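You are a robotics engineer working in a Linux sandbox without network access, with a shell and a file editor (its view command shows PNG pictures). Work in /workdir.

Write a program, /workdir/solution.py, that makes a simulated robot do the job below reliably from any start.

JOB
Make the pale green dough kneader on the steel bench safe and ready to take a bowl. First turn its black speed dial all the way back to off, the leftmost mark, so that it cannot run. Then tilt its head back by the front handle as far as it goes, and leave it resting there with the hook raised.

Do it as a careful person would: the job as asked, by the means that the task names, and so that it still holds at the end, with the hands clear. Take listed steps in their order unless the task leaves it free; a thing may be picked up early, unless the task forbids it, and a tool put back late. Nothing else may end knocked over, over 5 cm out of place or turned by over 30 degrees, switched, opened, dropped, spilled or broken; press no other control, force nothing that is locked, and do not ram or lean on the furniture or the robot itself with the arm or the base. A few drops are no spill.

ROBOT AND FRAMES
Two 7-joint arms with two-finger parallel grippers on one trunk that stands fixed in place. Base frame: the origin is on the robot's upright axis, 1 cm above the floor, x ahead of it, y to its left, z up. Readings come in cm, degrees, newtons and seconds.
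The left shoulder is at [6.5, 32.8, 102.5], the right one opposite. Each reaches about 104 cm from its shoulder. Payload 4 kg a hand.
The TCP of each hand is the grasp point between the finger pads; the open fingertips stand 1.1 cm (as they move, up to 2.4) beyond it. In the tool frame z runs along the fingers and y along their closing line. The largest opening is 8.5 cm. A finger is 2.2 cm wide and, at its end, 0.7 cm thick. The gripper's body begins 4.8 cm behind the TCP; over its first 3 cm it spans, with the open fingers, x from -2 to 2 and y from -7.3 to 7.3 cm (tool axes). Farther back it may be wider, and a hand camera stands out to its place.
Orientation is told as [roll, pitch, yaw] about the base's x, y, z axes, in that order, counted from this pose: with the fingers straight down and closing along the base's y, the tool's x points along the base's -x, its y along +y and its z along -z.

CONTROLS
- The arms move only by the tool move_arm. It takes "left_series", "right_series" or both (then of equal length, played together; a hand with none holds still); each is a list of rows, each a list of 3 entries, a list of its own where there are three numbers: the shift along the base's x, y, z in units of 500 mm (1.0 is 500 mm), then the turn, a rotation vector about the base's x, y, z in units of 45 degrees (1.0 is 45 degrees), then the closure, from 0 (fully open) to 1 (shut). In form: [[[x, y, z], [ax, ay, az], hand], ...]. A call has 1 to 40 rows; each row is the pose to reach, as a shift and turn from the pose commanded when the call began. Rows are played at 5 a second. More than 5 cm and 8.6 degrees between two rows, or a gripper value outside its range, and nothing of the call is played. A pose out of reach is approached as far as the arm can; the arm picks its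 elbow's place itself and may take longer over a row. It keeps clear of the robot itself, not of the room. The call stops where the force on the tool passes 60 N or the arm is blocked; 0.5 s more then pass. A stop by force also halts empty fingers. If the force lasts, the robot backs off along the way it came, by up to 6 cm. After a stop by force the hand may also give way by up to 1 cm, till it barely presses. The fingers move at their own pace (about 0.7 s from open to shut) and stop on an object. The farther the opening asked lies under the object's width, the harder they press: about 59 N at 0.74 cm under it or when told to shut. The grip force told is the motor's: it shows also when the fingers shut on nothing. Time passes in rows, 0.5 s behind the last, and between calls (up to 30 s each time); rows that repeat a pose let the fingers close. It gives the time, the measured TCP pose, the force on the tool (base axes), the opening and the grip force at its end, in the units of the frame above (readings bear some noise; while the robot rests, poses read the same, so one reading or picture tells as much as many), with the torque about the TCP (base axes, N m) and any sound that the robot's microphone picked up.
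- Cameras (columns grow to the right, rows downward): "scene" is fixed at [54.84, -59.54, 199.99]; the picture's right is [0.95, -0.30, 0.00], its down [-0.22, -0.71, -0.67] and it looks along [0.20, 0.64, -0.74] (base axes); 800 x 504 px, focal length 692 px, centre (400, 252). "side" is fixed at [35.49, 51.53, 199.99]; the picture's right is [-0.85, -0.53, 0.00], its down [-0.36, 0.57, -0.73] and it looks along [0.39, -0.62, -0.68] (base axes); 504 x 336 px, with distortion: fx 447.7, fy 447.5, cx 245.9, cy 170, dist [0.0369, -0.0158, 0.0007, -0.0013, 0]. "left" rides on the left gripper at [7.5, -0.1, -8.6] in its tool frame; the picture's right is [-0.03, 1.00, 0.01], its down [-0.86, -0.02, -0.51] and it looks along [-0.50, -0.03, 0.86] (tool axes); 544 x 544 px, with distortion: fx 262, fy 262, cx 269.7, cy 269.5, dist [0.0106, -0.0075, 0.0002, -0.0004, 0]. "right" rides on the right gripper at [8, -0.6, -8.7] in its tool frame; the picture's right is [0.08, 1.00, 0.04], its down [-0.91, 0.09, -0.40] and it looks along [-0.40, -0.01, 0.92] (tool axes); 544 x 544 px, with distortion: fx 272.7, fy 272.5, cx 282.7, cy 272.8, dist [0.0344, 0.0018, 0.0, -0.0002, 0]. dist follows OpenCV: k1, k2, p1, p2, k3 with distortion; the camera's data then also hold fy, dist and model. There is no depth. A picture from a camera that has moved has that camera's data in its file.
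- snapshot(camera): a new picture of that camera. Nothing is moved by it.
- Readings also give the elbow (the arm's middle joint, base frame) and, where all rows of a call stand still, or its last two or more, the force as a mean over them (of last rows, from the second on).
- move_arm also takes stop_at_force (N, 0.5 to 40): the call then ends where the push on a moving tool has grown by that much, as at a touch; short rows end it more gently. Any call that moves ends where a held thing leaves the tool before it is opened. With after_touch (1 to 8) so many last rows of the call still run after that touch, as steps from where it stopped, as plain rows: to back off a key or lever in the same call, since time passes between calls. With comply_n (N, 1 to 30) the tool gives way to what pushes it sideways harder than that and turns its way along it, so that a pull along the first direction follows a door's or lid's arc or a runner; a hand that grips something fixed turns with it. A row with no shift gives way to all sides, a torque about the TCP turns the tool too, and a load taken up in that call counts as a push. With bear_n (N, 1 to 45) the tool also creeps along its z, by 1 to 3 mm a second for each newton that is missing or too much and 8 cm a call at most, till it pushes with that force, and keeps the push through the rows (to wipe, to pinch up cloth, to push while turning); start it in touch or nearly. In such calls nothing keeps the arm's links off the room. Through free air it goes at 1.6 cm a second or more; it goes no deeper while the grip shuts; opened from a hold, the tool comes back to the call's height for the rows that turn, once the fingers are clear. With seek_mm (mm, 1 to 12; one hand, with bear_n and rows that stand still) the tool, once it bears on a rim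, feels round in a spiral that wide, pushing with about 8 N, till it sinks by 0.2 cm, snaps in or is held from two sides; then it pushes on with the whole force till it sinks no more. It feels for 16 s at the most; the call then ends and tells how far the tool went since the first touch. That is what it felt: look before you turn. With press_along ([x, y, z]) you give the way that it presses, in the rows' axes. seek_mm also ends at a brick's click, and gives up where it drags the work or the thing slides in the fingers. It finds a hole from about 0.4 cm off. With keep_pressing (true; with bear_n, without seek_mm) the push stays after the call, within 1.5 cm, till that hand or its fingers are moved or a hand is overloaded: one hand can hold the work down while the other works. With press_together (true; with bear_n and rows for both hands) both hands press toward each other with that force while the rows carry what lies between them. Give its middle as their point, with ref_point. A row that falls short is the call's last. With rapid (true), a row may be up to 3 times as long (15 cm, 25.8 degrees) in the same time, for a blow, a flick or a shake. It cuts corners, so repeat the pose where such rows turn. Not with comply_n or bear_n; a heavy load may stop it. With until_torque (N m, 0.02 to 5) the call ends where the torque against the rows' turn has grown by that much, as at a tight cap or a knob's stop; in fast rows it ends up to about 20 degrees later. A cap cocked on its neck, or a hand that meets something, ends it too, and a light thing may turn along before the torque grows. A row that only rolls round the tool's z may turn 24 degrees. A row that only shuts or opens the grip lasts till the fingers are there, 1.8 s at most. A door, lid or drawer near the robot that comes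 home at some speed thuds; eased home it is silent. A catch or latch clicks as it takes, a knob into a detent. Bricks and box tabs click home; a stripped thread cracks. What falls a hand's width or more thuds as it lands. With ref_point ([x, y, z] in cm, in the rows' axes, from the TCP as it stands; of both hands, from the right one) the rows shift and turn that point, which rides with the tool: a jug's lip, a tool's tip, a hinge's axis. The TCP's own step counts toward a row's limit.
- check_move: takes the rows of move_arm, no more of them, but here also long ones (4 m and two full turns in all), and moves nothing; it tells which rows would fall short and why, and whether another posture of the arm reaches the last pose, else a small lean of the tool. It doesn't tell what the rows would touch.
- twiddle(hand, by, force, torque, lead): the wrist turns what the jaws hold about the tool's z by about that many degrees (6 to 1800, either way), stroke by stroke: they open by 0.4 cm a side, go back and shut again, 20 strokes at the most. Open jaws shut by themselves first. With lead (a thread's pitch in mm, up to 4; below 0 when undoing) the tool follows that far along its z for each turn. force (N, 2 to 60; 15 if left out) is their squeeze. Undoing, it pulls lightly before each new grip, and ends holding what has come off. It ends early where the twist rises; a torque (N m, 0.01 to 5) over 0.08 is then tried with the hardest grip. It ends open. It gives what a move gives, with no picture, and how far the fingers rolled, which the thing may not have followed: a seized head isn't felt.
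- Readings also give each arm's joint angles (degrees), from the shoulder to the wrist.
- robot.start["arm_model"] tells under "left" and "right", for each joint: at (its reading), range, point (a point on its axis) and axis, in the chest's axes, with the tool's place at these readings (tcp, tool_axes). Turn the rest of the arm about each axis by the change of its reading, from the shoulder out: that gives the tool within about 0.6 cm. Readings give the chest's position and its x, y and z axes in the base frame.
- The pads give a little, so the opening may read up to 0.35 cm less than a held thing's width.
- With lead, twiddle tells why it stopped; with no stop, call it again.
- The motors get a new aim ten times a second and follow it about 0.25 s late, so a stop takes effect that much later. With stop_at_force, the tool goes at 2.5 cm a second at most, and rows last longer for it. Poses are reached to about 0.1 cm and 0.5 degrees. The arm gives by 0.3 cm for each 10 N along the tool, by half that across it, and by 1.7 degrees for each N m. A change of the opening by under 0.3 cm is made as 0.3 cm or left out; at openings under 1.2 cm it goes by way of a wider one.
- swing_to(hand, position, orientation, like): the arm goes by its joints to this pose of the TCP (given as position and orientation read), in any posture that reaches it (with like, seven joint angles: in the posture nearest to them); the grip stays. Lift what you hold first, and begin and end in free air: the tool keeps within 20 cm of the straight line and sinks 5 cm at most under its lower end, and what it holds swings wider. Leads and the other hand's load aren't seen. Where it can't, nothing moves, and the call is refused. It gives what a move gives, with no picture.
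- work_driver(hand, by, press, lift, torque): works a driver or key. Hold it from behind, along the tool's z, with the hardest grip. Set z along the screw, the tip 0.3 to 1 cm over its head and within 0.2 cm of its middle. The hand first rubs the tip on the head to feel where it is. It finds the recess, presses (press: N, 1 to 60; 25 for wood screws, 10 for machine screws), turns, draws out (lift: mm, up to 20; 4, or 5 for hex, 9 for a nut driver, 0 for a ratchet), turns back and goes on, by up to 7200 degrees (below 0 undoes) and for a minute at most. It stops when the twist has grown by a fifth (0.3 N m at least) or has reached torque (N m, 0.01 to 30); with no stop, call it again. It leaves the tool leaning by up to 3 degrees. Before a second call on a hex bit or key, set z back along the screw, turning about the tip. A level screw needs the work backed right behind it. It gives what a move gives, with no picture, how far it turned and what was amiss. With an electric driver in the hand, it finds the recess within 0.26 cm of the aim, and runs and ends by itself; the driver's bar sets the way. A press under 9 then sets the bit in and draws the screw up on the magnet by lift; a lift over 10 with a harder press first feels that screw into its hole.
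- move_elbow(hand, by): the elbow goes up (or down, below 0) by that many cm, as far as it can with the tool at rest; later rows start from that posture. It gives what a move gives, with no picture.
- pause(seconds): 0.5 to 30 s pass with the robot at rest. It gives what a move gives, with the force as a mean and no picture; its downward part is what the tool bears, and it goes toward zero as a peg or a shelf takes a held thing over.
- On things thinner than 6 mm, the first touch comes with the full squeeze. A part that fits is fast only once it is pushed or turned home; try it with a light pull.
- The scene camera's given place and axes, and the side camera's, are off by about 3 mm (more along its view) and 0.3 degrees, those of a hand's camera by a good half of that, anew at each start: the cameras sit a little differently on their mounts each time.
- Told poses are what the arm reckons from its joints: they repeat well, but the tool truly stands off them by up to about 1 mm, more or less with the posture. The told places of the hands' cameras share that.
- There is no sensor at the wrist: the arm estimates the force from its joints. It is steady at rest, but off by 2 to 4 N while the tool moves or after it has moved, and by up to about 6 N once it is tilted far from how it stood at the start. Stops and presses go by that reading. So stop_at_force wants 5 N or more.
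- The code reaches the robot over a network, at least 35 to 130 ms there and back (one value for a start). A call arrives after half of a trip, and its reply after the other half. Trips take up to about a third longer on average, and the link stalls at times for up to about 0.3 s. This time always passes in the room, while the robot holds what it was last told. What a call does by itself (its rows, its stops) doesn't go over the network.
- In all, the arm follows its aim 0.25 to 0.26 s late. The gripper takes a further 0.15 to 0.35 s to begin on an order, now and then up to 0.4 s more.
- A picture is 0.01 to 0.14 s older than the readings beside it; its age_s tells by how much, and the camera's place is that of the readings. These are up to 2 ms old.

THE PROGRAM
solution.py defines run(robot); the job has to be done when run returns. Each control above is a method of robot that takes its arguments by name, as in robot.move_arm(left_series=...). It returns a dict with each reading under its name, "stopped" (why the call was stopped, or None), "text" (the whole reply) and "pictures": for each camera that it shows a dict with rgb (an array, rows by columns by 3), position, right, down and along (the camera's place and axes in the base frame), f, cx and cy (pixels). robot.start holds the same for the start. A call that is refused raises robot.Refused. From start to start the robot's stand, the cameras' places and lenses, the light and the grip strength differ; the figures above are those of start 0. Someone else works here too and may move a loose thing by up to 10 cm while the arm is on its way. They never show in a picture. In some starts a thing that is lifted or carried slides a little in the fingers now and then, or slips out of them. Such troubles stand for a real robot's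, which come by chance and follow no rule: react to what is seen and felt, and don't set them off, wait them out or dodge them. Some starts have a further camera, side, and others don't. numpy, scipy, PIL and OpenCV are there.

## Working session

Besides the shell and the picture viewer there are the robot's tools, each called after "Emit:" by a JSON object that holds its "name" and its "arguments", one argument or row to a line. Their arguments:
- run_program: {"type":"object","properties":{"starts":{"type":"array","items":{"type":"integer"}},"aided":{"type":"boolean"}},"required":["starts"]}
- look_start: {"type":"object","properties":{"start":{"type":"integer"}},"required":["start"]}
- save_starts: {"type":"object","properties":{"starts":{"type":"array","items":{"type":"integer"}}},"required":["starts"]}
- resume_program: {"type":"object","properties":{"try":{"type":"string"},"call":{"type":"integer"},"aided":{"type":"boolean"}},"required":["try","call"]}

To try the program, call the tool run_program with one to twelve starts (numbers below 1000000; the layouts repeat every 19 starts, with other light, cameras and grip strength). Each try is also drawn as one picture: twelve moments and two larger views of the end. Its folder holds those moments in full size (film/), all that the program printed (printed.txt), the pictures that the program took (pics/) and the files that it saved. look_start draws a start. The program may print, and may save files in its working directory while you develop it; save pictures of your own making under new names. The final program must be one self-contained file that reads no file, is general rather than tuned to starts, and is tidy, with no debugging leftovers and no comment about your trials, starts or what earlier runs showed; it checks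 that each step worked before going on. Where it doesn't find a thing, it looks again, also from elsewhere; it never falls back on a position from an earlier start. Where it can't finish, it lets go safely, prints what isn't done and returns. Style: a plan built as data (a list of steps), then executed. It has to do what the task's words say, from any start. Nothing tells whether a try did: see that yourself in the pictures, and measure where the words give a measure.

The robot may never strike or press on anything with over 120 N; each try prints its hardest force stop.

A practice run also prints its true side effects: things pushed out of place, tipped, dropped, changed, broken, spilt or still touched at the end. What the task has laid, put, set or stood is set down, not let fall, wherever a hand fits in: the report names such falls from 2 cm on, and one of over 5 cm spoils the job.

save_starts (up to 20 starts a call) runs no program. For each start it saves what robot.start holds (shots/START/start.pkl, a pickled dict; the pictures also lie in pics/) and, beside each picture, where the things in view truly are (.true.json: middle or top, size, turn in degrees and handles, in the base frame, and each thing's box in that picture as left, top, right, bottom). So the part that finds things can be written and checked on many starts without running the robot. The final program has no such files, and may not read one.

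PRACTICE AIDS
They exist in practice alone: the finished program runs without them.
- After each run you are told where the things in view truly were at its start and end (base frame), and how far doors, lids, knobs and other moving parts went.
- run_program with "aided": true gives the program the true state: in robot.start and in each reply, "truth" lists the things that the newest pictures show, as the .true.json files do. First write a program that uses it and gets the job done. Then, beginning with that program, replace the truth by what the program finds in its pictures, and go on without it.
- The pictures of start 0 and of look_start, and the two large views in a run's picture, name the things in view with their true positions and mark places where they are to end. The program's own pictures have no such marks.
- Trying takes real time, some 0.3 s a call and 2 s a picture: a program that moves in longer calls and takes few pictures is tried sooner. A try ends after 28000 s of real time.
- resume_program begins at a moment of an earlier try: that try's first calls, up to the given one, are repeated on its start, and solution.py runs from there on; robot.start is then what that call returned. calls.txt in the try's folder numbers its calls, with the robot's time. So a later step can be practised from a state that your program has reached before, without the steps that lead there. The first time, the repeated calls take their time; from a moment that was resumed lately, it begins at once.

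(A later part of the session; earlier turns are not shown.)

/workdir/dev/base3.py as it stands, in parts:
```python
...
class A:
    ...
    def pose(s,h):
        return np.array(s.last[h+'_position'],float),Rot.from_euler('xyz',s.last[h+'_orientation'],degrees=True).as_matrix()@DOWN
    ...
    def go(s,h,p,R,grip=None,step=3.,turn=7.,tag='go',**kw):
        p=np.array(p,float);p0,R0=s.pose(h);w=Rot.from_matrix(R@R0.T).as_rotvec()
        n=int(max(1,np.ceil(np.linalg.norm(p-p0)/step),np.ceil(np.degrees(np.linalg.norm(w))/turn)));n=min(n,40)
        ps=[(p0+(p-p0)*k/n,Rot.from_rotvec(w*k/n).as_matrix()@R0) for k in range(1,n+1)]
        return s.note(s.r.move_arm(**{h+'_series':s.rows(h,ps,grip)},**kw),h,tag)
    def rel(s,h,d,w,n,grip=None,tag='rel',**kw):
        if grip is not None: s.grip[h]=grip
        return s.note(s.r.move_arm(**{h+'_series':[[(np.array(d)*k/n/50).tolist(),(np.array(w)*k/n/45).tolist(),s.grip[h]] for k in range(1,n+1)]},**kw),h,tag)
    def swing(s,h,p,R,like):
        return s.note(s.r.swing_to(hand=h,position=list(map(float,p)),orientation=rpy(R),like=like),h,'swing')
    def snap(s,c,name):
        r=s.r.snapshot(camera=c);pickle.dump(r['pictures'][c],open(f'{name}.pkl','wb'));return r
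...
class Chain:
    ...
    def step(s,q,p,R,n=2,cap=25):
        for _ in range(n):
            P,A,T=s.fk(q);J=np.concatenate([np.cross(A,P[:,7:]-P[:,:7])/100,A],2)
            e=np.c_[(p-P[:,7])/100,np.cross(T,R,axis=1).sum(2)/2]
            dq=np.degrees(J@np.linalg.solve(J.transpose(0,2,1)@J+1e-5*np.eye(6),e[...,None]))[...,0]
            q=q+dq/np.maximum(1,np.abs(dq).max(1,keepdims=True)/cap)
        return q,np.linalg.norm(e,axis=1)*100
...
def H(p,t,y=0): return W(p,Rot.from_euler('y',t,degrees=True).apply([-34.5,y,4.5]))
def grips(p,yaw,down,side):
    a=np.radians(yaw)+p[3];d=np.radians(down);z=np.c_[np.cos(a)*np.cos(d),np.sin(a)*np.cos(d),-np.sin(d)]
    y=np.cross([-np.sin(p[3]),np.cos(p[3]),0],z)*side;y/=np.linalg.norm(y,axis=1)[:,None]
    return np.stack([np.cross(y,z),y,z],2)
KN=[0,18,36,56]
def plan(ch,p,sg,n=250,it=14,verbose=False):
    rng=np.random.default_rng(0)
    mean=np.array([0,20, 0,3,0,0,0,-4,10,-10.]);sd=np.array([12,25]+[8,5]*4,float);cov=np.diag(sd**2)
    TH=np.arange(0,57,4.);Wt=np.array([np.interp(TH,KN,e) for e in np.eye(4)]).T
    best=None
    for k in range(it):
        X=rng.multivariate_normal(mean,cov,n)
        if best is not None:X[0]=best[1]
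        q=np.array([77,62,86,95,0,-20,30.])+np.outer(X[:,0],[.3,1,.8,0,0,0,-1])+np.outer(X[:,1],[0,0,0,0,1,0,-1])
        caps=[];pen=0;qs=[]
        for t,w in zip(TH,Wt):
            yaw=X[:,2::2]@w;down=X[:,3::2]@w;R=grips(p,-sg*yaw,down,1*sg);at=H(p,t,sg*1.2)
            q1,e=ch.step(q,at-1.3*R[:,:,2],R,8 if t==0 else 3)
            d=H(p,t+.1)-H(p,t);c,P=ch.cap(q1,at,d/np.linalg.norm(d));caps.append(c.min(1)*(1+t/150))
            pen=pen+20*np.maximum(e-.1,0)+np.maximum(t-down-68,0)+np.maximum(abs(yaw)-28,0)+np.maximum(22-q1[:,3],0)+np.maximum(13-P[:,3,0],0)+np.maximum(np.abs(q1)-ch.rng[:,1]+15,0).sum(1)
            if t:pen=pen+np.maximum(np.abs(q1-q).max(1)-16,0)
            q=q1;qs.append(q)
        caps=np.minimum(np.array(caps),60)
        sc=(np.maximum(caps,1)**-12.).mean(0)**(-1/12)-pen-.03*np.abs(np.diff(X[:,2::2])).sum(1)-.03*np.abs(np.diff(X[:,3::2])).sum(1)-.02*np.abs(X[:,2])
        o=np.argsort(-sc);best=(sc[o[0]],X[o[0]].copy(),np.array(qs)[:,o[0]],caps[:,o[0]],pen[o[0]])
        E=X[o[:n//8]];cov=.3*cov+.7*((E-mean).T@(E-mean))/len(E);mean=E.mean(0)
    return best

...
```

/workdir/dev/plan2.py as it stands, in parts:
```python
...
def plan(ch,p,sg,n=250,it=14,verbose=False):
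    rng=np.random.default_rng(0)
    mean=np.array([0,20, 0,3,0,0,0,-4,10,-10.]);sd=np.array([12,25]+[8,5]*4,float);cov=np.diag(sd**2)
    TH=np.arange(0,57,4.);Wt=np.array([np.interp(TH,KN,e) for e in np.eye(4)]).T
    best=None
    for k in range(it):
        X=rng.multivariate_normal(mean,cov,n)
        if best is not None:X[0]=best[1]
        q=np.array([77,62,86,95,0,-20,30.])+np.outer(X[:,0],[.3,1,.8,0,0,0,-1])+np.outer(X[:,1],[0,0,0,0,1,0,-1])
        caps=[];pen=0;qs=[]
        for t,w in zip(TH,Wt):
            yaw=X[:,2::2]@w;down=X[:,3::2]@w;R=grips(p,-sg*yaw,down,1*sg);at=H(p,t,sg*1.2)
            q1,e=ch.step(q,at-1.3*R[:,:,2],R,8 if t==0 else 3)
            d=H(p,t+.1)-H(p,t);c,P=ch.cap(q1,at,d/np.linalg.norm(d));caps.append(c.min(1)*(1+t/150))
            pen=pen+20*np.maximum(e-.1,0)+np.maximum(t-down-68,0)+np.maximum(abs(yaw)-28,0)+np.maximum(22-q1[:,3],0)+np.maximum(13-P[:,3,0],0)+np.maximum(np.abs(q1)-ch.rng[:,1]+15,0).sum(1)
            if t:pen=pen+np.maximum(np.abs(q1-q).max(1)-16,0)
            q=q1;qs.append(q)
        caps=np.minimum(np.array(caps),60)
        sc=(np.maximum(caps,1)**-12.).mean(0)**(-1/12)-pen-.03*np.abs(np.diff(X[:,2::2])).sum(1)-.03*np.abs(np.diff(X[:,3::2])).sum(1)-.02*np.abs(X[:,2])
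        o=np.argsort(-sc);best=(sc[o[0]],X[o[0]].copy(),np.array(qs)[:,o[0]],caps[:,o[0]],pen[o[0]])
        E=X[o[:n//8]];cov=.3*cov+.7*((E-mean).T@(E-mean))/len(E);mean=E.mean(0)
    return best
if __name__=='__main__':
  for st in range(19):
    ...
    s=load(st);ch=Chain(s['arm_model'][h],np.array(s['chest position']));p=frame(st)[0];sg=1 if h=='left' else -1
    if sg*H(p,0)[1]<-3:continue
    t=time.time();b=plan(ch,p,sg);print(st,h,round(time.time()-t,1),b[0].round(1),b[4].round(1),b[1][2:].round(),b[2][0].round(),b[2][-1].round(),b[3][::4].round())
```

Emit:
{"name": "run_program", "arguments": {
  "starts": [3,10,22,29,41,48,8,4,2,18,0,13],
  "aided": true
}}

```text
start 3: the program crashed; ended at 53 s after 21 calls; force stops 0; side effects: kneader head was not taken as far as it goes; picture: runs/006_start3/film.png
truly, at the start (base frame, cm): kneader speed dial middle [102.2, -20.4, 101.0], turned to 120.0 degrees (shut 0.0, open 120.0); kneader head middle [96.8, -0.1, 113.6], turned to -0.0 degrees (shut 0.0, open 55.0)
truly, at the end (base frame, cm): kneader speed dial middle [102.2, -20.4, 101.0], turned to 0.0 degrees (shut 0.0, open 120.0); kneader head middle [96.8, -0.1, 113.6], turned to -0.0 degrees (shut 0.0, open 55.0); water doser key middle [84.0, 45.6, 122.5], slid to -0.0 (shut 0.0, open 0.4); dough hook middle [87.8, 0.5, 100.2], turned to -0.0 degrees (shut 0.0, open 360.0); water doser dial middle [84.2, 57.6, 121.0], turned to 0.0 degrees (shut 0.0, open 120.0)
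truly, parts that move: kneader speed dial turns from 0 (shut) to 120 (open) degrees: 120 at the start, -0 to 120 on the way, 0 at the end; kneader head turns from 0 (shut) to 55 (open) degrees: -0 at the start, -0 to -0 on the way, -0 at the end; water doser key slides from 0 (shut) to 4 (open) mm: -0 at the start, -0 to -0 on the way, -0 at the end; dough hook turns from 0 (shut) to 360 (open) degrees: -0 at the start, -0 to -0 on the way, -0 at the end; water doser dial turns from 0 (shut) to 120 (open) degrees: 0 at the start, 0 to 0 on the way, 0 at the end; sieve drawer slides from 0 (shut) to 368 (open) mm: -0 at the start, -0 to -0 on the way, -0 at the end
Traceback (most recent call last):
  File "solution.py", line 163, in run
    a.swing(h,far,R,q2[0].tolist());a.snap(h,'h0')
    ~~~~~~~^^^^^^^^^^^^^^^^^^^^^^^^
  File "solution.py", line 31, in swing
    return s.note(s.r.swing_to(hand=h,position=list(map(float,p)),orientation=rpy(R),like=like),h,'swing')
                  ~~~~~~~~~~~~^^^^^^^^^^^^^^^^^^^^^^^^^^^^^^^^^^^^^^^^^^^^^^^^^^^^^^^^^^^^^^^^^
Refused: it found no way there; nothing moved

start 10: the program crashed; ended at 55 s after 22 calls; force stops 0; side effects: kneader head was not taken as far as it goes; picture: runs/006_start10/film.png
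truly, at the start (base frame, cm): kneader speed dial middle [102.6, -22.2, 100.0], turned to 120.0 degrees (shut 0.0, open 120.0); kneader head middle [96.7, -2.0, 112.7], turned to -0.0 degrees (shut 0.0, open 55.0)
truly, at the end (base frame, cm): kneader speed dial middle [102.6, -22.2, 100.0], turned to 0.0 degrees (shut 0.0, open 120.0); kneader head middle [96.7, -2.0, 112.7], turned to -0.0 degrees (shut 0.0, open 55.0); water doser key middle [82.9, 43.4, 121.5], slid to -0.0 (shut 0.0, open 0.4); water doser dial middle [82.8, 55.4, 120.0], turned to 0.0 degrees (shut 0.0, open 120.0)
truly, parts that move: kneader speed dial turns from 0 (shut) to 120 (open) degrees: 120 at the start, -0 to 120 on the way, 0 at the end; kneader head turns from 0 (shut) to 55 (open) degrees: -0 at the start, -0 to -0 on the way, -0 at the end; water doser key slides from 0 (shut) to 4 (open) mm: -0 at the start, -0 to -0 on the way, -0 at the end; dough hook turns from 0 (shut) to 360 (open) degrees: -0 at the start, -0 to -0 on the way, -0 at the end; water doser dial turns from 0 (shut) to 120 (open) degrees: 0 at the start, 0 to 0 on the way, 0 at the end; sieve drawer slides from 0 (shut) to 368 (open) mm: -0 at the start, -0 to -0 on the way, -0 at the end
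Traceback (most recent call last):
  File "solution.py", line 163, in run
    a.swing(h,far,R,q2[0].tolist());a.snap(h,'h0')
    ~~~~~~~^^^^^^^^^^^^^^^^^^^^^^^^
  File "solution.py", line 31, in swing
    return s.note(s.r.swing_to(hand=h,position=list(map(float,p)),orientation=rpy(R),like=like),h,'swing')
                  ~~~~~~~~~~~~^^^^^^^^^^^^^^^^^^^^^^^^^^^^^^^^^^^^^^^^^^^^^^^^^^^^^^^^^^^^^^^^^
Refused: it found no way there; nothing moved

start 22: the program crashed; ended at 53 s after 21 calls; force stops 0; side effects: kneader head was not taken as far as it goes; picture: runs/006_start22/film.png
truly, at the start (base frame, cm): kneader speed dial middle [102.2, -20.4, 101.0], turned to 120.0 degrees (shut 0.0, open 120.0); kneader head middle [96.8, -0.1, 113.6], turned to -0.0 degrees (shut 0.0, open 55.0)
truly, at the end (base frame, cm): kneader speed dial middle [102.2, -20.4, 101.0], turned to 0.0 degrees (shut 0.0, open 120.0); kneader head middle [96.8, -0.1, 113.6], turned to -0.0 degrees (shut 0.0, open 55.0); water doser key middle [84.0, 45.6, 122.5], slid to -0.0 (shut 0.0, open 0.4); dough hook middle [87.8, 0.5, 100.2], turned to -0.0 degrees (shut 0.0, open 360.0); water doser dial middle [84.2, 57.6, 121.0], turned to 0.0 degrees (shut 0.0, open 120.0)
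truly, parts that move: kneader speed dial turns from 0 (shut) to 120 (open) degrees: 120 at the start, -0 to 120 on the way, 0 at the end; kneader head turns from 0 (shut) to 55 (open) degrees: -0 at the start, -0 to -0 on the way, -0 at the end; water doser key slides from 0 (shut) to 4 (open) mm: -0 at the start, -0 to -0 on the way, -0 at the end; dough hook turns from 0 (shut) to 360 (open) degrees: -0 at the start, -0 to -0 on the way, -0 at the end; water doser dial turns from 0 (shut) to 120 (open) degrees: 0 at the start, 0 to 0 on the way, 0 at the end; sieve drawer slides from 0 (shut) to 368 (open) mm: -0 at the start, -0 to -0 on the way, -0 at the end
Traceback (most recent call last):
  File "solution.py", line 163, in run
    a.swing(h,far,R,q2[0].tolist());a.snap(h,'h0')
    ~~~~~~~^^^^^^^^^^^^^^^^^^^^^^^^
  File "solution.py", line 31, in swing
    return s.note(s.r.swing_to(hand=h,position=list(map(float,p)),orientation=rpy(R),like=like),h,'swing')
                  ~~~~~~~~~~~~^^^^^^^^^^^^^^^^^^^^^^^^^^^^^^^^^^^^^^^^^^^^^^^^^^^^^^^^^^^^^^^^^
Refused: it found no way there; nothing moved

start 29: the program crashed; ended at 58 s after 22 calls; force stops 0; side effects: kneader head was not taken as far as it goes; picture: runs/006_start29/film.png
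truly, at the start (base frame, cm): kneader speed dial middle [102.6, -22.2, 100.0], turned to 120.0 degrees (shut 0.0, open 120.0); kneader head middle [96.7, -2.0, 112.7], turned to -0.0 degrees (shut 0.0, open 55.0)
truly, at the end (base frame, cm): kneader speed dial middle [102.6, -22.2, 100.0], turned to -0.0 degrees (shut 0.0, open 120.0); kneader head middle [96.7, -2.0, 112.7], turned to -0.0 degrees (shut 0.0, open 55.0); water doser key middle [82.9, 43.4, 121.5], slid to -0.0 (shut 0.0, open 0.4); water doser dial middle [82.8, 55.4, 120.0], turned to 0.0 degrees (shut 0.0, open 120.0)
truly, parts that move: kneader speed dial turns from 0 (shut) to 120 (open) degrees: 120 at the start, -0 to 120 on the way, -0 at the end; kneader head turns from 0 (shut) to 55 (open) degrees: -0 at the start, -0 to -0 on the way, -0 at the end; water doser key slides from 0 (shut) to 4 (open) mm: -0 at the start, -0 to -0 on the way, -0 at the end; dough hook turns from 0 (shut) to 360 (open) degrees: -0 at the start, -0 to -0 on the way, -0 at the end; water doser dial turns from 0 (shut) to 120 (open) degrees: 0 at the start, 0 to 0 on the way, 0 at the end; sieve drawer slides from 0 (shut) to 368 (open) mm: -0 at the start, -0 to -0 on the way, -0 at the end
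Traceback (most recent call last):
  File "solution.py", line 163, in run
    a.swing(h,far,R,q2[0].tolist());a.snap(h,'h0')
    ~~~~~~~^^^^^^^^^^^^^^^^^^^^^^^^
  File "solution.py", line 31, in swing
    return s.note(s.r.swing_to(hand=h,position=list(map(float,p)),orientation=rpy(R),like=like),h,'swing')
                  ~~~~~~~~~~~~^^^^^^^^^^^^^^^^^^^^^^^^^^^^^^^^^^^^^^^^^^^^^^^^^^^^^^^^^^^^^^^^^
Refused: it found no way there; nothing moved

start 41: the program crashed; ended at 53 s after 21 calls; force stops 0; side effects: kneader head was not taken as far as it goes; picture: runs/006_start41/film.png
truly, at the start (base frame, cm): kneader speed dial middle [102.2, -20.4, 101.0], turned to 120.0 degrees (shut 0.0, open 120.0); kneader head middle [96.8, -0.1, 113.6], turned to -0.0 degrees (shut 0.0, open 55.0)
truly, at the end (base frame, cm): kneader speed dial middle [102.2, -20.4, 101.0], turned to 0.0 degrees (shut 0.0, open 120.0); kneader head middle [96.8, -0.1, 113.6], turned to -0.0 degrees (shut 0.0, open 55.0); water doser key middle [84.0, 45.6, 122.5], slid to -0.0 (shut 0.0, open 0.4); dough hook middle [87.8, 0.5, 100.2], turned to -0.0 degrees (shut 0.0, open 360.0); water doser dial middle [84.2, 57.6, 121.0], turned to 0.0 degrees (shut 0.0, open 120.0)
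truly, parts that move: kneader speed dial turns from 0 (shut) to 120 (open) degrees: 120 at the start, 0 to 120 on the way, 0 at the end; kneader head turns from 0 (shut) to 55 (open) degrees: -0 at the start, -0 to -0 on the way, -0 at the end; water doser key slides from 0 (shut) to 4 (open) mm: -0 at the start, -0 to -0 on the way, -0 at the end; dough hook turns from 0 (shut) to 360 (open) degrees: -0 at the start, -0 to -0 on the way, -0 at the end; water doser dial turns from 0 (shut) to 120 (open) degrees: 0 at the start, 0 to 0 on the way, 0 at the end; sieve drawer slides from 0 (shut) to 368 (open) mm: -0 at the start, -0 to -0 on the way, -0 at the end
Traceback (most recent call last):
  File "solution.py", line 163, in run
    a.swing(h,far,R,q2[0].tolist());a.snap(h,'h0')
    ~~~~~~~^^^^^^^^^^^^^^^^^^^^^^^^
  File "solution.py", line 31, in swing
    return s.note(s.r.swing_to(hand=h,position=list(map(float,p)),orientation=rpy(R),like=like),h,'swing')
                  ~~~~~~~~~~~~^^^^^^^^^^^^^^^^^^^^^^^^^^^^^^^^^^^^^^^^^^^^^^^^^^^^^^^^^^^^^^^^^
Refused: it found no way there; nothing moved

start 48: the program crashed; ended at 55 s after 22 calls; force stops 0; side effects: kneader head was not taken as far as it goes; picture: runs/006_start48/film.png
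truly, at the start (base frame, cm): kneader speed dial middle [102.6, -22.2, 100.0], turned to 120.0 degrees (shut 0.0, open 120.0); kneader head middle [96.7, -2.0, 112.7], turned to -0.0 degrees (shut 0.0, open 55.0)
truly, at the end (base frame, cm): kneader speed dial middle [102.6, -22.2, 100.0], turned to 0.0 degrees (shut 0.0, open 120.0); kneader head middle [96.7, -2.0, 112.7], turned to -0.0 degrees (shut 0.0, open 55.0); water doser key middle [82.9, 43.4, 121.5], slid to -0.0 (shut 0.0, open 0.4); water doser dial middle [82.8, 55.4, 120.0], turned to 0.0 degrees (shut 0.0, open 120.0)
truly, parts that move: kneader speed dial turns from 0 (shut) to 120 (open) degrees: 120 at the start, -0 to 120 on the way, 0 at the end; kneader head turns from 0 (shut) to 55 (open) degrees: -0 at the start, -0 to -0 on the way, -0 at the end; water doser key slides from 0 (shut) to 4 (open) mm: -0 at the start, -0 to -0 on the way, -0 at the end; dough hook turns from 0 (shut) to 360 (open) degrees: -0 at the start, -0 to -0 on the way, -0 at the end; water doser dial turns from 0 (shut) to 120 (open) degrees: 0 at the start, 0 to 0 on the way, 0 at the end; sieve drawer slides from 0 (shut) to 368 (open) mm: -0 at the start, -0 to -0 on the way, -0 at the end
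Traceback (most recent call last):
  File "solution.py", line 163, in run
    a.swing(h,far,R,q2[0].tolist());a.snap(h,'h0')
    ~~~~~~~^^^^^^^^^^^^^^^^^^^^^^^^
  File "solution.py", line 31, in swing
    return s.note(s.r.swing_to(hand=h,position=list(map(float,p)),orientation=rpy(R),like=like),h,'swing')
                  ~~~~~~~~~~~~^^^^^^^^^^^^^^^^^^^^^^^^^^^^^^^^^^^^^^^^^^^^^^^^^^^^^^^^^^^^^^^^^
Refused: it found no way there; nothing moved

start 8: the program ran to its end; ended at 114 s after 58 calls; force stops 0; side effects: none; picture: runs/006_start8/film.png
truly, at the start (base frame, cm): kneader speed dial middle [95.9, -30.0, 100.4], turned to 120.0 degrees (shut 0.0, open 120.0); kneader head middle [91.9, -9.3, 113.1], turned to -0.0 degrees (shut 0.0, open 55.0)
truly, at the end (base frame, cm): kneader speed dial middle [95.9, -30.0, 100.4], turned to -0.0 degrees (shut 0.0, open 120.0); kneader head middle [101.9, -10.5, 124.2], turned to 55.0 degrees (shut 0.0, open 55.0); water doser key middle [82.3, 37.1, 121.9], slid to -0.0 (shut 0.0, open 0.4); dough hook middle [86.0, -8.5, 123.9], turned to -0.1 degrees (shut 0.0, open 360.0); water doser dial middle [83.2, 49.1, 120.4], turned to 0.0 degrees (shut 0.0, open 120.0)
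truly, parts that move: kneader speed dial turns from 0 (shut) to 120 (open) degrees: 120 at the start, -0 to 120 on the way, -0 at the end; kneader head turns from 0 (shut) to 55 (open) degrees: -0 at the start, -0 to 55 on the way, 55 at the end; water doser key slides from 0 (shut) to 4 (open) mm: -0 at the start, -0 to -0 on the way, -0 at the end; dough hook turns from 0 (shut) to 360 (open) degrees: -0 at the start, -0.1 to -0 on the way, -0.1 at the end; water doser dial turns from 0 (shut) to 120 (open) degrees: 0 at the start, 0 to 0 on the way, 0 at the end; sieve drawer slides from 0 (shut) to 368 (open) mm: -0 at the start, -0 to -0 on the way, -0 at the end
right grip 53.9 cap 59.0
4.1:25 6.0:25 8.0:24 11.9:23 19.8:24 29.8:23 39.5:21 49.6:20 | 53.6:21 54.6:20 54.7:35 None

start 4: the program ran to its end; ended at 110 s after 58 calls; force stops 0; side effects: none; picture: runs/006_start4/film.png
truly, at the start (base frame, cm): kneader speed dial middle [98.1, -8.8, 100.2], turned to 120.0 degrees (shut 0.0, open 120.0); kneader head middle [90.4, 10.7, 112.9], turned to -0.0 degrees (shut 0.0, open 55.0); water doser key middle [72.2, 54.6, 121.7], slid to -0.0 (shut 0.0, open 0.4)
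truly, at the end (base frame, cm): kneader speed dial middle [98.1, -8.8, 100.2], turned to 0.0 degrees (shut 0.0, open 120.0); kneader head middle [100.5, 11.4, 124.0], turned to 55.0 degrees (shut 0.0, open 55.0); dough hook middle [84.4, 10.5, 123.6], turned to -0.1 degrees (shut 0.0, open 360.0); water doser key middle [72.2, 54.6, 121.7], slid to -0.0 (shut 0.0, open 0.4)
truly, parts that move: kneader speed dial turns from 0 (shut) to 120 (open) degrees: 120 at the start, 0 to 120 on the way, 0 at the end; kneader head turns from 0 (shut) to 55 (open) degrees: -0 at the start, -0 to 55 on the way, 55 at the end; water doser key slides from 0 (shut) to 4 (open) mm: -0 at the start, -0 to -0 on the way, -0 at the end; water doser dial turns from 0 (shut) to 120 (open) degrees: 0 at the start, 0 to 0 on the way, 0 at the end; dough hook turns from 0 (shut) to 360 (open) degrees: -0 at the start, -0.1 to -0 on the way, -0.1 at the end; sieve drawer slides from 0 (shut) to 368 (open) mm: -0 at the start, -0 to -0 on the way, -0 at the end
left grip 77.6 cap 59.0
3.1:21 5.1:21 7.1:20 11.0:21 19.1:21 29.0:19 38.5:19 48.3:17 52.4:18 | 53.4:17 54.5:25 54.6:52 None

start 2: the program crashed; ended at 58 s after 22 calls; force stops 0; side effects: kneader head was not taken as far as it goes; picture: runs/006_start2/film.png
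truly, at the start (base frame, cm): kneader speed dial middle [100.6, -21.4, 101.7], turned to 120.0 degrees (shut 0.0, open 120.0); kneader head middle [94.8, -1.2, 114.4], turned to -0.0 degrees (shut 0.0, open 55.0)
truly, at the end (base frame, cm): kneader speed dial middle [100.6, -21.4, 101.7], turned to -0.0 degrees (shut 0.0, open 120.0); kneader head middle [94.8, -1.2, 114.4], turned to -0.0 degrees (shut 0.0, open 55.0); water doser key middle [81.1, 44.2, 123.2], slid to -0.0 (shut 0.0, open 0.4); water doser dial middle [81.0, 56.2, 121.7], turned to 0.0 degrees (shut 0.0, open 120.0)
truly, parts that move: kneader speed dial turns from 0 (shut) to 120 (open) degrees: 120 at the start, -0 to 120 on the way, -0 at the end; kneader head turns from 0 (shut) to 55 (open) degrees: -0 at the start, -0 to -0 on the way, -0 at the end; water doser key slides from 0 (shut) to 4 (open) mm: -0 at the start, -0 to -0 on the way, -0 at the end; dough hook turns from 0 (shut) to 360 (open) degrees: -0 at the start, -0 to -0 on the way, -0 at the end; water doser dial turns from 0 (shut) to 120 (open) degrees: 0 at the start, 0 to 0 on the way, 0 at the end; sieve drawer slides from 0 (shut) to 368 (open) mm: -0 at the start, -0 to -0 on the way, -0 at the end
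Traceback (most recent call last):
  File "solution.py", line 163, in run
    a.swing(h,far,R,q2[0].tolist());a.snap(h,'h0')
    ~~~~~~~^^^^^^^^^^^^^^^^^^^^^^^^
  File "solution.py", line 31, in swing
    return s.note(s.r.swing_to(hand=h,position=list(map(float,p)),orientation=rpy(R),like=like),h,'swing')
                  ~~~~~~~~~~~~^^^^^^^^^^^^^^^^^^^^^^^^^^^^^^^^^^^^^^^^^^^^^^^^^^^^^^^^^^^^^^^^^
Refused: it found no way there; nothing moved

start 18: the program crashed; ended at 61 s after 21 calls; force stops 0; side effects: kneader head was not taken as far as it goes; picture: runs/006_start18/film.png
truly, at the start (base frame, cm): kneader speed dial middle [100.4, -19.9, 101.9], turned to 120.0 degrees (shut 0.0, open 120.0); kneader head middle [95.0, 0.4, 114.6], turned to -0.0 degrees (shut 0.0, open 55.0)
truly, at the end (base frame, cm): kneader speed dial middle [100.4, -19.9, 101.9], turned to -0.0 degrees (shut 0.0, open 120.0); kneader head middle [95.0, 0.4, 114.6], turned to -0.0 degrees (shut 0.0, open 55.0); water doser key middle [82.2, 46.1, 123.4], slid to -0.0 (shut 0.0, open 0.4); dough hook middle [86.0, 1.0, 101.2], turned to -0.0 degrees (shut 0.0, open 360.0); water doser dial middle [82.3, 58.1, 121.9], turned to 0.0 degrees (shut 0.0, open 120.0)
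truly, parts that move: kneader speed dial turns from 0 (shut) to 120 (open) degrees: 120 at the start, -0 to 120 on the way, -0 at the end; kneader head turns from 0 (shut) to 55 (open) degrees: -0 at the start, -0 to -0 on the way, -0 at the end; water doser key slides from 0 (shut) to 4 (open) mm: -0 at the start, -0 to -0 on the way, -0 at the end; water doser dial turns from 0 (shut) to 120 (open) degrees: 0 at the start, 0 to 0 on the way, 0 at the end; dough hook turns from 0 (shut) to 360 (open) degrees: -0 at the start, -0 to -0 on the way, -0 at the end; sieve drawer slides from 0 (shut) to 368 (open) mm: -0 at the start, -0 to -0 on the way, -0 at the end
Traceback (most recent call last):
  File "solution.py", line 163, in run
    a.swing(h,far,R,q2[0].tolist());a.snap(h,'h0')
    ~~~~~~~^^^^^^^^^^^^^^^^^^^^^^^^
  File "solution.py", line 31, in swing
    return s.note(s.r.swing_to(hand=h,position=list(map(float,p)),orientation=rpy(R),like=like),h,'swing')
                  ~~~~~~~~~~~~^^^^^^^^^^^^^^^^^^^^^^^^^^^^^^^^^^^^^^^^^^^^^^^^^^^^^^^^^^^^^^^^^
Refused: it found no way there; nothing moved

start 0: the program ran to its end; ended at 108 s after 59 calls; force stops 1, the hardest at 67 N; side effects: none; picture: runs/006_start0/film.png
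truly, at the start (base frame, cm): kneader speed dial middle [99.0, -19.0, 100.0], turned to 120.0 degrees (shut 0.0, open 120.0); kneader head middle [92.6, 1.0, 112.7], turned to -0.0 degrees (shut 0.0, open 55.0); water doser key middle [77.5, 46.0, 121.5], slid to -0.0 (shut 0.0, open 0.4)
truly, at the end (base frame, cm): kneader speed dial middle [99.0, -19.0, 100.0], turned to 0.0 degrees (shut 0.0, open 120.0); kneader head middle [102.7, 1.0, 123.8], turned to 55.0 degrees (shut 0.0, open 55.0); dough hook middle [86.6, 1.1, 123.5], turned to -0.1 degrees (shut 0.0, open 360.0)
truly, parts that move: kneader speed dial turns from 0 (shut) to 120 (open) degrees: 120 at the start, -0 to 120 on the way, 0 at the end; kneader head turns from 0 (shut) to 55 (open) degrees: -0 at the start, -0 to 55 on the way, 55 at the end; water doser key slides from 0 (shut) to 4 (open) mm: -0 at the start, -0 to -0 on the way, -0 at the end; water doser dial turns from 0 (shut) to 120 (open) degrees: 0 at the start, 0 to 0 on the way, 0 at the end; dough hook turns from 0 (shut) to 360 (open) degrees: -0 at the start, -0.1 to -0 on the way, -0.1 at the end; sieve drawer slides from 0 (shut) to 368 (open) mm: -0 at the start, -0 to -0 on the way, -0 at the end
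left grip 58.7 cap 48.0
-0.0:32 1.4:43 4.4:42 8.3:42 16.4:41 27.1:43 37.6:40 48.0:38 52.0:39 | 54.2:39 55.0:51 55.0:19 stopped in row 3 (left hand): the force on the tool passed its limit at 67 N (the readings are from after the stop); the commanded pose is now the measured one

start 13: the program crashed; ended at 57 s after 22 calls; force stops 0; side effects: kneader head was not taken as far as it goes; picture: runs/006_start13/film.png
truly, at the start (base frame, cm): kneader speed dial middle [98.3, -24.6, 101.6], turned to 120.0 degrees (shut 0.0, open 120.0); kneader head middle [94.3, -4.0, 114.3], turned to -0.0 degrees (shut 0.0, open 55.0)
truly, at the end (base frame, cm): kneader speed dial middle [98.3, -24.6, 101.6], turned to -0.0 degrees (shut 0.0, open 120.0); kneader head middle [94.3, -4.0, 114.3], turned to -0.0 degrees (shut 0.0, open 55.0); water doser key middle [84.7, 42.5, 123.2], slid to -0.0 (shut 0.0, open 0.4); water doser dial middle [85.7, 54.4, 121.6], turned to 0.0 degrees (shut 0.0, open 120.0)
truly, parts that move: kneader speed dial turns from 0 (shut) to 120 (open) degrees: 120 at the start, -0 to 120 on the way, -0 at the end; kneader head turns from 0 (shut) to 55 (open) degrees: -0 at the start, -0 to -0 on the way, -0 at the end; water doser key slides from 0 (shut) to 4 (open) mm: -0 at the start, -0 to -0 on the way, -0 at the end; dough hook turns from 0 (shut) to 360 (open) degrees: -0 at the start, -0 to -0 on the way, -0 at the end; water doser dial turns from 0 (shut) to 120 (open) degrees: 0 at the start, 0 to 0 on the way, 0 at the end; sieve drawer slides from 0 (shut) to 368 (open) mm: -0 at the start, -0 to -0 on the way, -0 at the end
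Traceback (most recent call last):
  File "solution.py", line 163, in run
    a.swing(h,far,R,q2[0].tolist());a.snap(h,'h0')
    ~~~~~~~^^^^^^^^^^^^^^^^^^^^^^^^
  File "solution.py", line 31, in swing
    return s.note(s.r.swing_to(hand=h,position=list(map(float,p)),orientation=rpy(R),like=like),h,'swing')
                  ~~~~~~~~~~~~^^^^^^^^^^^^^^^^^^^^^^^^^^^^^^^^^^^^^^^^^^^^^^^^^^^^^^^^^^^^^^^^^
Refused: it found no way there; nothing moved
```

```bash
cd /workdir; for s in 3 13 18; do tail -1 runs/006_start$s/log.txt; done; grep -A6 '^\[\[' runs/006_start0/log.txt | cut -c1-190; grep ' th ' runs/006_start0/log.txt | sed -n '1,8p;12p;14p;16p;18p;21,30p'; grep -h swing runs/006_start{3,13,18}/log.txt | sed 's/f=.*f=/ /'
```

```text
[[ 89.  64.  95. 106.  36. -20.  -9.]] [[109.  47.  98. 112.  16.  -7.  28.]]
[[ 93.  59.  93. 108.  28. -14.   3.]] [[114.  47. 102. 113.   7.  -2.  36.]]
[[ 92.  62.  96. 107.  39. -18.  -9.]] [[113.  47. 101. 112.  19.  -3.  25.]]
[[ 93.  55.  92. 116.  27. -29.  10.]] [[119.  35. 102. 121.  -0. -13.  54.]]
swing 59.1  [54.9, 5.1, 121.7] [-8.5, 7.9, 88.7] f=[-1.2, 0.7, 2.1] w=[0.19, 0.49, -0.06] g=8.53 f=0.0 [119, 36, 102, 121, 3, -13, 50] 
swing 62.1  [64.7, 3.6, 114.3] [-8.9, 8.2, 88.7] f=[-0.9, 0.0, 1.5] w=[0.18, 0.37, 0.27] g=8.53 f=0.0 [92, 53, 91, 115, 24, -28, 13] 
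go 63.5  [67.6, 3.1, 113.8] [-8.4, 8.0, 89.1] f=[-1.0, 0.5, 2.1] w=[0.02, 0.51, 0.16] g=3.89 f=0.1 [88, 55, 88, 111, 24, -27, 12] 
go 66.0  [72.5, 2.4, 113.2] [-8.5, 8.1, 88.6] f=[-1.3, 0.3, 1.8] w=[-0.02, 0.39, -0.06] g=3.89 f=0.0 [80, 57, 84, 103, 25, -26, 9] 
grip 69.9  [72.5, 2.4, 113.1] [-8.5, 8.3, 88.6] f=[-2.7, 1.7, 1.6] w=[0.01, 0.46, -1.06] g=1.15 f=58.7  
lift2 71.3  [72.5, 2.4, 113.1] [-8.5, 8.7, 88.6] f=[-6.8, -0.3, -15.4] w=[0.11, 0.54, 1.01] g=1.15 f=59.1  
     2 th -0.1 r 34.83 y 1.21 Ft -17.7 Fr 3.3 Fy -0.6 [ -2.1 -25.9  21.1 -13.8  -4.2  -1.4   0. ] [ 81.  56.  84. 103.  26. -26.  10.]
     3 th -0.1 r 34.83 y 1.20 Ft -25.4 Fr 4.1 Fy 2.4 [ -0.6 -28.7  23.9 -18.2  -5.1  -2.7   0. ] [ 81.  56.  84. 103.  26. -25.  10.]
     4 th -0.0 r 34.83 y 1.19 Ft -32.0 Fr 5.3 Fy 4.0 [ -0.2 -31.1  26.6 -21.7  -5.8  -3.5   0. ] [ 81.  56.  83. 103.  27. -24.  10.]
     5 th 0.6 r 34.83 y 1.20 Ft -40.2 Fr 4.7 Fy 1.0 [ -2.5 -34.7  31.5 -23.7  -6.7  -3.1   0. ] [ 81.  55.  83. 102.  28. -23.  10.]
     6 th 1.4 r 34.85 y 1.20 Ft -42.5 Fr 3.7 Fy 1.4 [ -2.2 -35.6  32.1 -25.2  -6.7  -3.4   0. ] [ 81.  54.  82. 102.  28. -22.  10.]
     7 th 3.4 r 34.86 y 1.19 Ft -41.4 Fr 0.6 Fy 0.7 [ -2.1 -35.3  31.3 -25.1  -6.1  -3.2   0. ] [ 81.  52.  82. 100.  29. -21.  10.]
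     8 th 4.4 r 34.87 y 1.18 Ft -41.5 Fr 1.4 Fy 1.2 [ -2.2 -35.   30.7 -26.1  -5.8  -3.3   0. ] [ 80.  51.  82. 100.  30. -20.  10.]
     10 th 6.2 r 34.86 y 1.17 Ft -41.8 Fr 3.8 Fy 1.5 [ -3.2 -34.7  30.4 -26.7  -5.6  -3.3   0. ] [ 80.  51.  82.  99.  31. -19.  10.]
     25 th 21.8 r 35.00 y 1.17 Ft -41.3 Fr 9.6 Fy 5.3 [ -5.  -31.8  23.1 -27.5  -3.2  -3.5   0. ] [ 76.  46.  80.  88.  34. -13.  11.]
     35 th 32.4 r 34.84 y 1.18 Ft -39.7 Fr 7.4 Fy 7.5 [ -3.9 -31.1  18.4 -24.4  -2.4  -3.3   0. ] [ 69.  47.  78.  78.  34. -12.  11.]
     45 th 42.8 r 34.77 y 1.18 Ft -39.6 Fr 2.4 Fy 7.9 [ -3.5 -33.5  13.6 -24.4  -0.6  -3.4   0. ] [57. 44. 63. 63. 40. -3. 12.]
     52 th 49.9 r 34.73 y 1.17 Ft -38.3 Fr -0.2 Fy 7.4 [ -3.7 -34.8   9.3 -23.7   0.8  -4.1   0. ] [45. 43. 44. 50. 44.  5. 18.]
     56 th 54.2 r 34.75 y 1.20 Ft -39.4 Fr -2.2 Fy 7.1 [ -4.3 -36.1   6.9 -23.5   1.6  -5.2   0. ] [37. 45. 31. 40. 43. 11. 27.]
     57 th 55.0 r 34.75 y 1.20 Ft -51.3 Fr -1.6 Fy 9.6 [ -5.6 -36.5   7.1 -25.1   1.8  -6.2   0. ] [36. 46. 30. 38. 43. 11. 28.]
     58 th 55.0 r 34.74 y 1.19 Ft -19.2 Fr -4.3 Fy 3.3 [ -1.8 -35.8   5.2 -20.2   1.4  -4.2   0. ] [35. 45. 29. 38. 43. 12. 29.]
swing 10.2  [63.7, 23.6, 121.4] [-24.9, 15.1, -0.1]  0.0 [-63, 12, -66, 112, 67, -19, -48] 
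swing 19.0  [65.4, -21.6, 120.4] [19.9, 15.0, -0.3]  0.0 [-29, 8, -35, 113, 42, -18, -32] 
swing 10.4  [62.9, 21.8, 122.2] [-25.0, 15.0, -0.1]  0.1 [-62, 8, -65, 113, 67, -20, -52] 
swing 20.2  [61.5, -23.3, 121.2] [20.0, 15.0, 0.2]  0.0 [6, 0, 8, 119, 59, -24, -51] 
swing 11.0  [61.9, 24.2, 122.4] [-25.0, 14.8, 0.2]  0.1 [8, 1, 17, 116, 75, -33, -63] 
swing 20.6  [63.5, -21.0, 121.4] [19.9, 15.0, -0.2]  0.0 [-5, 2, -9, 115, 51, -20, -44] 
```

```bash
cd /workdir; python3 - <<'E'
s=open('dev/plan2.py').read()
s=s.replace("mean=np.array([0,20, 0,3,0,0,0,-4,10,-10.])","mean=np.array([0,-20, 42,6,40,2,36,-4,30,-10.])")
s=s.replace("q=np.array([77,62,86,95,0,-20,30.])+np.outer(X[:,0],[.3,1,.8,0,0,0,-1])","q=np.array([-35,60,-82,95,0,-20,-30.])+np.outer(X[:,0],[-.3,1,-.8,0,0,0,1])")
s=s.replace("down,1*sg)","down,-sg)").replace("sg*1.2","sg*1.9").replace("np.maximum(abs(yaw)-28,0)","np.maximum(abs(yaw-37)-8,0)").replace("+np.maximum(13-P[:,3,0],0)","").replace("-.02*np.abs(X[:,2])","").replace("    if sg*H(p,0)[1]<-3:continue\n","    if st not in (0,1,3,4,5,6,8,9,10,11,15,16,17):continue\n").replace("22-q1[:,3]","18-q1[:,3]")
open('dev/plan3.py','w').write(s)
E
cd dev; python3 plan3.py | sed 's/\. / /g;s/\.\]/]/g;s/  */ /g'
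```

```text
0 left 0.6 52.5 0.0 [45 8 45 3 33 -5 33 -8] [-31 65 -85 98 -26 -19 -10] [ -0 51 -45 37 -43 8 -10] [46 57 60 60]
0 right 0.6 49.5 0.0 [45 7 45 4 35 -7 33 -8] [-29 65 -84 97 -24 -21 -11] [ 2 51 -43 36 -42 7 -11] [43 53 60 60]
1 left 0.6 59.0 0.0 [43 14 39 2 38 2 38 -8] [-43 54 -83 99 -51 -14 -1] [-13 48 -46 40 -51 16 -2] [58 60 60 60]
1 right 0.6 13.4 16.7 [ 40 9 41 -8 43 -4 26 -19] [-12 56 -70 86 -20 -17 -27] [ 17 64 -66 20 -6 -4 -14] [27 33 36 41]
3 left 0.6 35.8 3.4 [ 42 3 38 -0 37 -3 27 -13] [-29 68 -83 90 -11 -14 -16] [ 7 61 -51 18 -19 9 -21] [35 41 45 52]
3 right 0.6 37.7 0.0 [ 45 3 43 -0 42 -1 33 -12] [-26 67 -83 92 -12 -22 -16] [ 8 59 -43 18 -25 10 -21] [33 40 44 47]
4 left 0.6 59.3 0.0 [39 16 38 4 37 2 37 -5] [-41 53 -86 105 -47 -22 -6] [-14 45 -48 48 -50 14 -5] [60 60 60 60]
4 right 0.6 41.8 0.0 [ 45 6 45 4 39 -5 39 -10] [-19 66 -84 95 -22 -24 -10] [ 11 58 -47 23 -32 16 -13] [36 44 53 56]
5 left 0.6 59.2 0.0 [41 14 40 4 37 1 37 -8] [-41 53 -84 102 -45 -19 -7] [-13 48 -50 44 -47 12 -4] [60 60 60 60]
5 right 0.6 34.1 2.5 [ 45 1 44 0 35 0 29 -14] [-18 68 -83 91 -6 -20 -19] [ 16 60 -47 18 -22 5 -20] [33 39 39 48]
6 left 0.6 58.6 0.0 [ 44 13 43 4 39 -2 39 -10] [-40 55 -82 97 -50 -11 2] [-11 53 -55 36 -44 18 1] [55 60 60 60]
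6 right 0.6 37.2 0.1 [ 45 4 44 1 44 -0 33 -12] [-19 66 -82 92 -14 -23 -16] [ 14 59 -41 18 -26 10 -22] [33 40 43 45]
8 left 0.6 41.4 0.0 [ 45 4 43 2 34 -6 34 -12] [-23 69 -85 92 -15 -16 -11] [ 11 61 -54 18 -22 16 -16] [36 43 50 56]
8 right 0.6 58.7 0.0 [45 13 41 4 38 1 38 -7] [-38 57 -84 102 -40 -21 -9] [-11 47 -48 46 -50 9 -3] [56 60 60 60]
9 left 0.6 57.4 0.0 [ 40 11 40 4 38 0 38 -12] [-42 58 -82 97 -38 -11 -5] [-12 58 -62 32 -34 19 -0] [52 60 60 60]
9 right 0.7 2.2 22.8 [ 47 0 25 5 43 -5 30 -18] [-14 67 -76 87 6 -22 -32] [ 17 65 -69 17 -11 -2 -6] [26 24 33 38]
10 left 0.6 35.3 1.4 [ 44 2 42 -0 35 -2 29 -13] [-26 71 -84 90 -5 -17 -16] [ 9 62 -52 18 -19 7 -19] [33 38 42 51]
10 right 0.6 40.7 0.0 [ 45 4 44 1 36 -6 35 -11] [-29 69 -84 92 -16 -18 -11] [ 4 60 -49 19 -26 16 -17] [36 42 49 55]
11 left 0.6 55.4 0.0 [ 45 9 45 4 34 -3 34 -10] [-36 61 -84 98 -30 -16 -9] [ -6 51 -50 37 -39 8 -8] [49 60 60 60]
11 right 0.6 34.2 3.5 [ 45 2 42 -1 35 -1 29 -15] [-22 69 -84 91 -8 -18 -16] [ 13 62 -55 18 -21 5 -13] [33 40 44 53]
15 left 0.6 54.1 0.0 [45 9 45 4 34 -5 33 -8] [-36 62 -84 98 -29 -17 -10] [ -4 50 -44 37 -43 8 -10] [47 59 60 60]
15 right 0.6 36.0 1.2 [ 45 2 44 0 39 -0 29 -13] [-22 69 -84 91 -9 -18 -15] [ 13 60 -46 18 -21 7 -23] [33 39 40 47]
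16 left 0.7 59.1 0.0 [39 15 39 5 39 1 38 -9] [-46 54 -83 100 -50 -15 -1] [-18 51 -52 38 -46 19 -2] [58 60 60 60]
16 right 0.7 -115.1 138.0 [ 45 5 39 -7 30 -16 29 -17] [ -8 63 -72 79 -7 -14 -31] [ 18 65 -66 23 4 -4 -25] [22 25 26 23]
17 left 0.6 43.0 0.0 [ 43 5 39 1 34 -7 31 -12] [-26 67 -84 92 -17 -13 -12] [ 9 60 -51 18 -23 15 -18] [38 45 52 57]
17 right 0.6 53.3 0.0 [45 10 45 3 36 -4 35 -8] [-32 59 -83 99 -32 -24 -13] [ -3 48 -43 40 -48 6 -6] [46 60 60 60]
```

```bash
cd /workdir; python3 - <<'E'
s=open('dev/base3.py').read();b=open('dev/plan3.py').read()
b=b[b.index('KN='):b.index('if __name__')].replace('np.array(caps),60','np.array(caps),33').replace('abs(yaw-37)-8','abs(yaw-34)-6')
open('dev/base4.py','w').write(s+b)
E
cat dev/base4.py > solution.py; cat >> solution.py <<'E'
def run(robot):
    a=A(robot);Z=np.zeros(3)
    o,yaw=np.array([112.5,-.9,109.4]),-2.9;K=Rot.from_euler('z',yaw,degrees=True).as_matrix();p=np.r_[o,np.radians(yaw)]
    c=np.array(robot.start['chest position']);SG=dict(left=1,right=-1)
    chs={h:Chain(robot.start['arm_model'][h],c) for h in SG}
    pl={h:plan(chs[h],p,sg) for h,sg in SG.items()}
    def G(h,t):
        X=pl[h][1];sg=SG[h];R=grips(p,-sg*np.interp([t],KN,X[2::2]),np.interp([t],KN,X[3::2]),-sg)[0]
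        return H(p,t,sg*1.9)-1.3*R[:,2],R
    for h,sg in SG.items():
        _,X,Q,caps,pen=pl[h];ch=chs[h];print(h,X.round(),Q[0].round(),caps.round(),pen)
        g,R=G(h,0);z=R[:,2];q=Q[:1]
        for d in range(1,15):q,_=ch.step(q,(g-d*z)[None],R[None])
        print(q.round())
        a.swing(h,g-14*z,R,q[0].tolist());a.snap(h,h+'0')
        a.go(h,g-6*z,R,grip=.55);a.snap(h,h+'1')
    for h in SG:
        r=a.go(h,*G(h,0),step=.5,stop_at_force=8);print(r['stopped'],a.pose(h)[0]-G(h,0)[0],r[h+'_joint angles'])
        if r['stopped']:return
    r=robot.pause(seconds=1);F0={h:np.array(r[h+'_mean force']) for h in SG}
    for h in SG:a.rel(h,Z,Z,5,grip=1,tag='grip')
    a.snap('scene','s0');a.snap('left','left2');a.snap('side','s00')
    T=[0,2,3,4,6,10,20,30,40,45,50,52,54,55,56,57,58,59,60];prev=0
    for t0,t1 in zip(T,T[1:]):
        ser={h+'_series':[[((G(h,t)[0]-G(h,t0)[0])/50).tolist(),(Rot.from_matrix(G(h,t)[1]@G(h,t0)[1].T).as_rotvec(degrees=True)/45).tolist(),1] for t in np.linspace(t0,t1,max(5,t1-t0+1))[1:]] for h in SG}
        r=a.last=robot.move_arm(**ser);out=[]
        for h in SG:
            pp,RR=a.pose(h);v=K.T@(pp+1.3*RR[:,2]-o);th=np.arctan2(v[2],-v[0]);F=K.T@(np.array(r[h+'_force'])-F0[h]);Ft=F@[np.sin(th),0,np.cos(th)];ang=np.degrees(th)-7.43
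            out.append('th %.1f r %.2f y %.2f Ft %.0f Fr %.0f Fy %.0f w %.2f |'%(ang,np.hypot(v[0],v[2]),v[1],Ft,F@[-np.cos(th),0,np.sin(th)],F[1],r[h+'_grip_width']))
        print(t1,*out,r['stopped'] or '')
        if r['stopped'] or (t1>55 and ang-prev<.4):break
        prev=ang
    a.snap('scene','s1');a.snap('left','left3');a.snap('side','s11')
    if r['stopped'] and t1<50:return
    a.last=robot.move_arm(**{h+'_series':[[[0,0,0],[0,0,0],.65]]*4 for h in SG})
    for h in SG:
        z=a.pose(h)[1][:,2];a.rel(h,-15*z,Z,12,grip=.65);a.snap(h,h+'4')
    a.snap('scene','s3')
E
```

```text
(no output)
```

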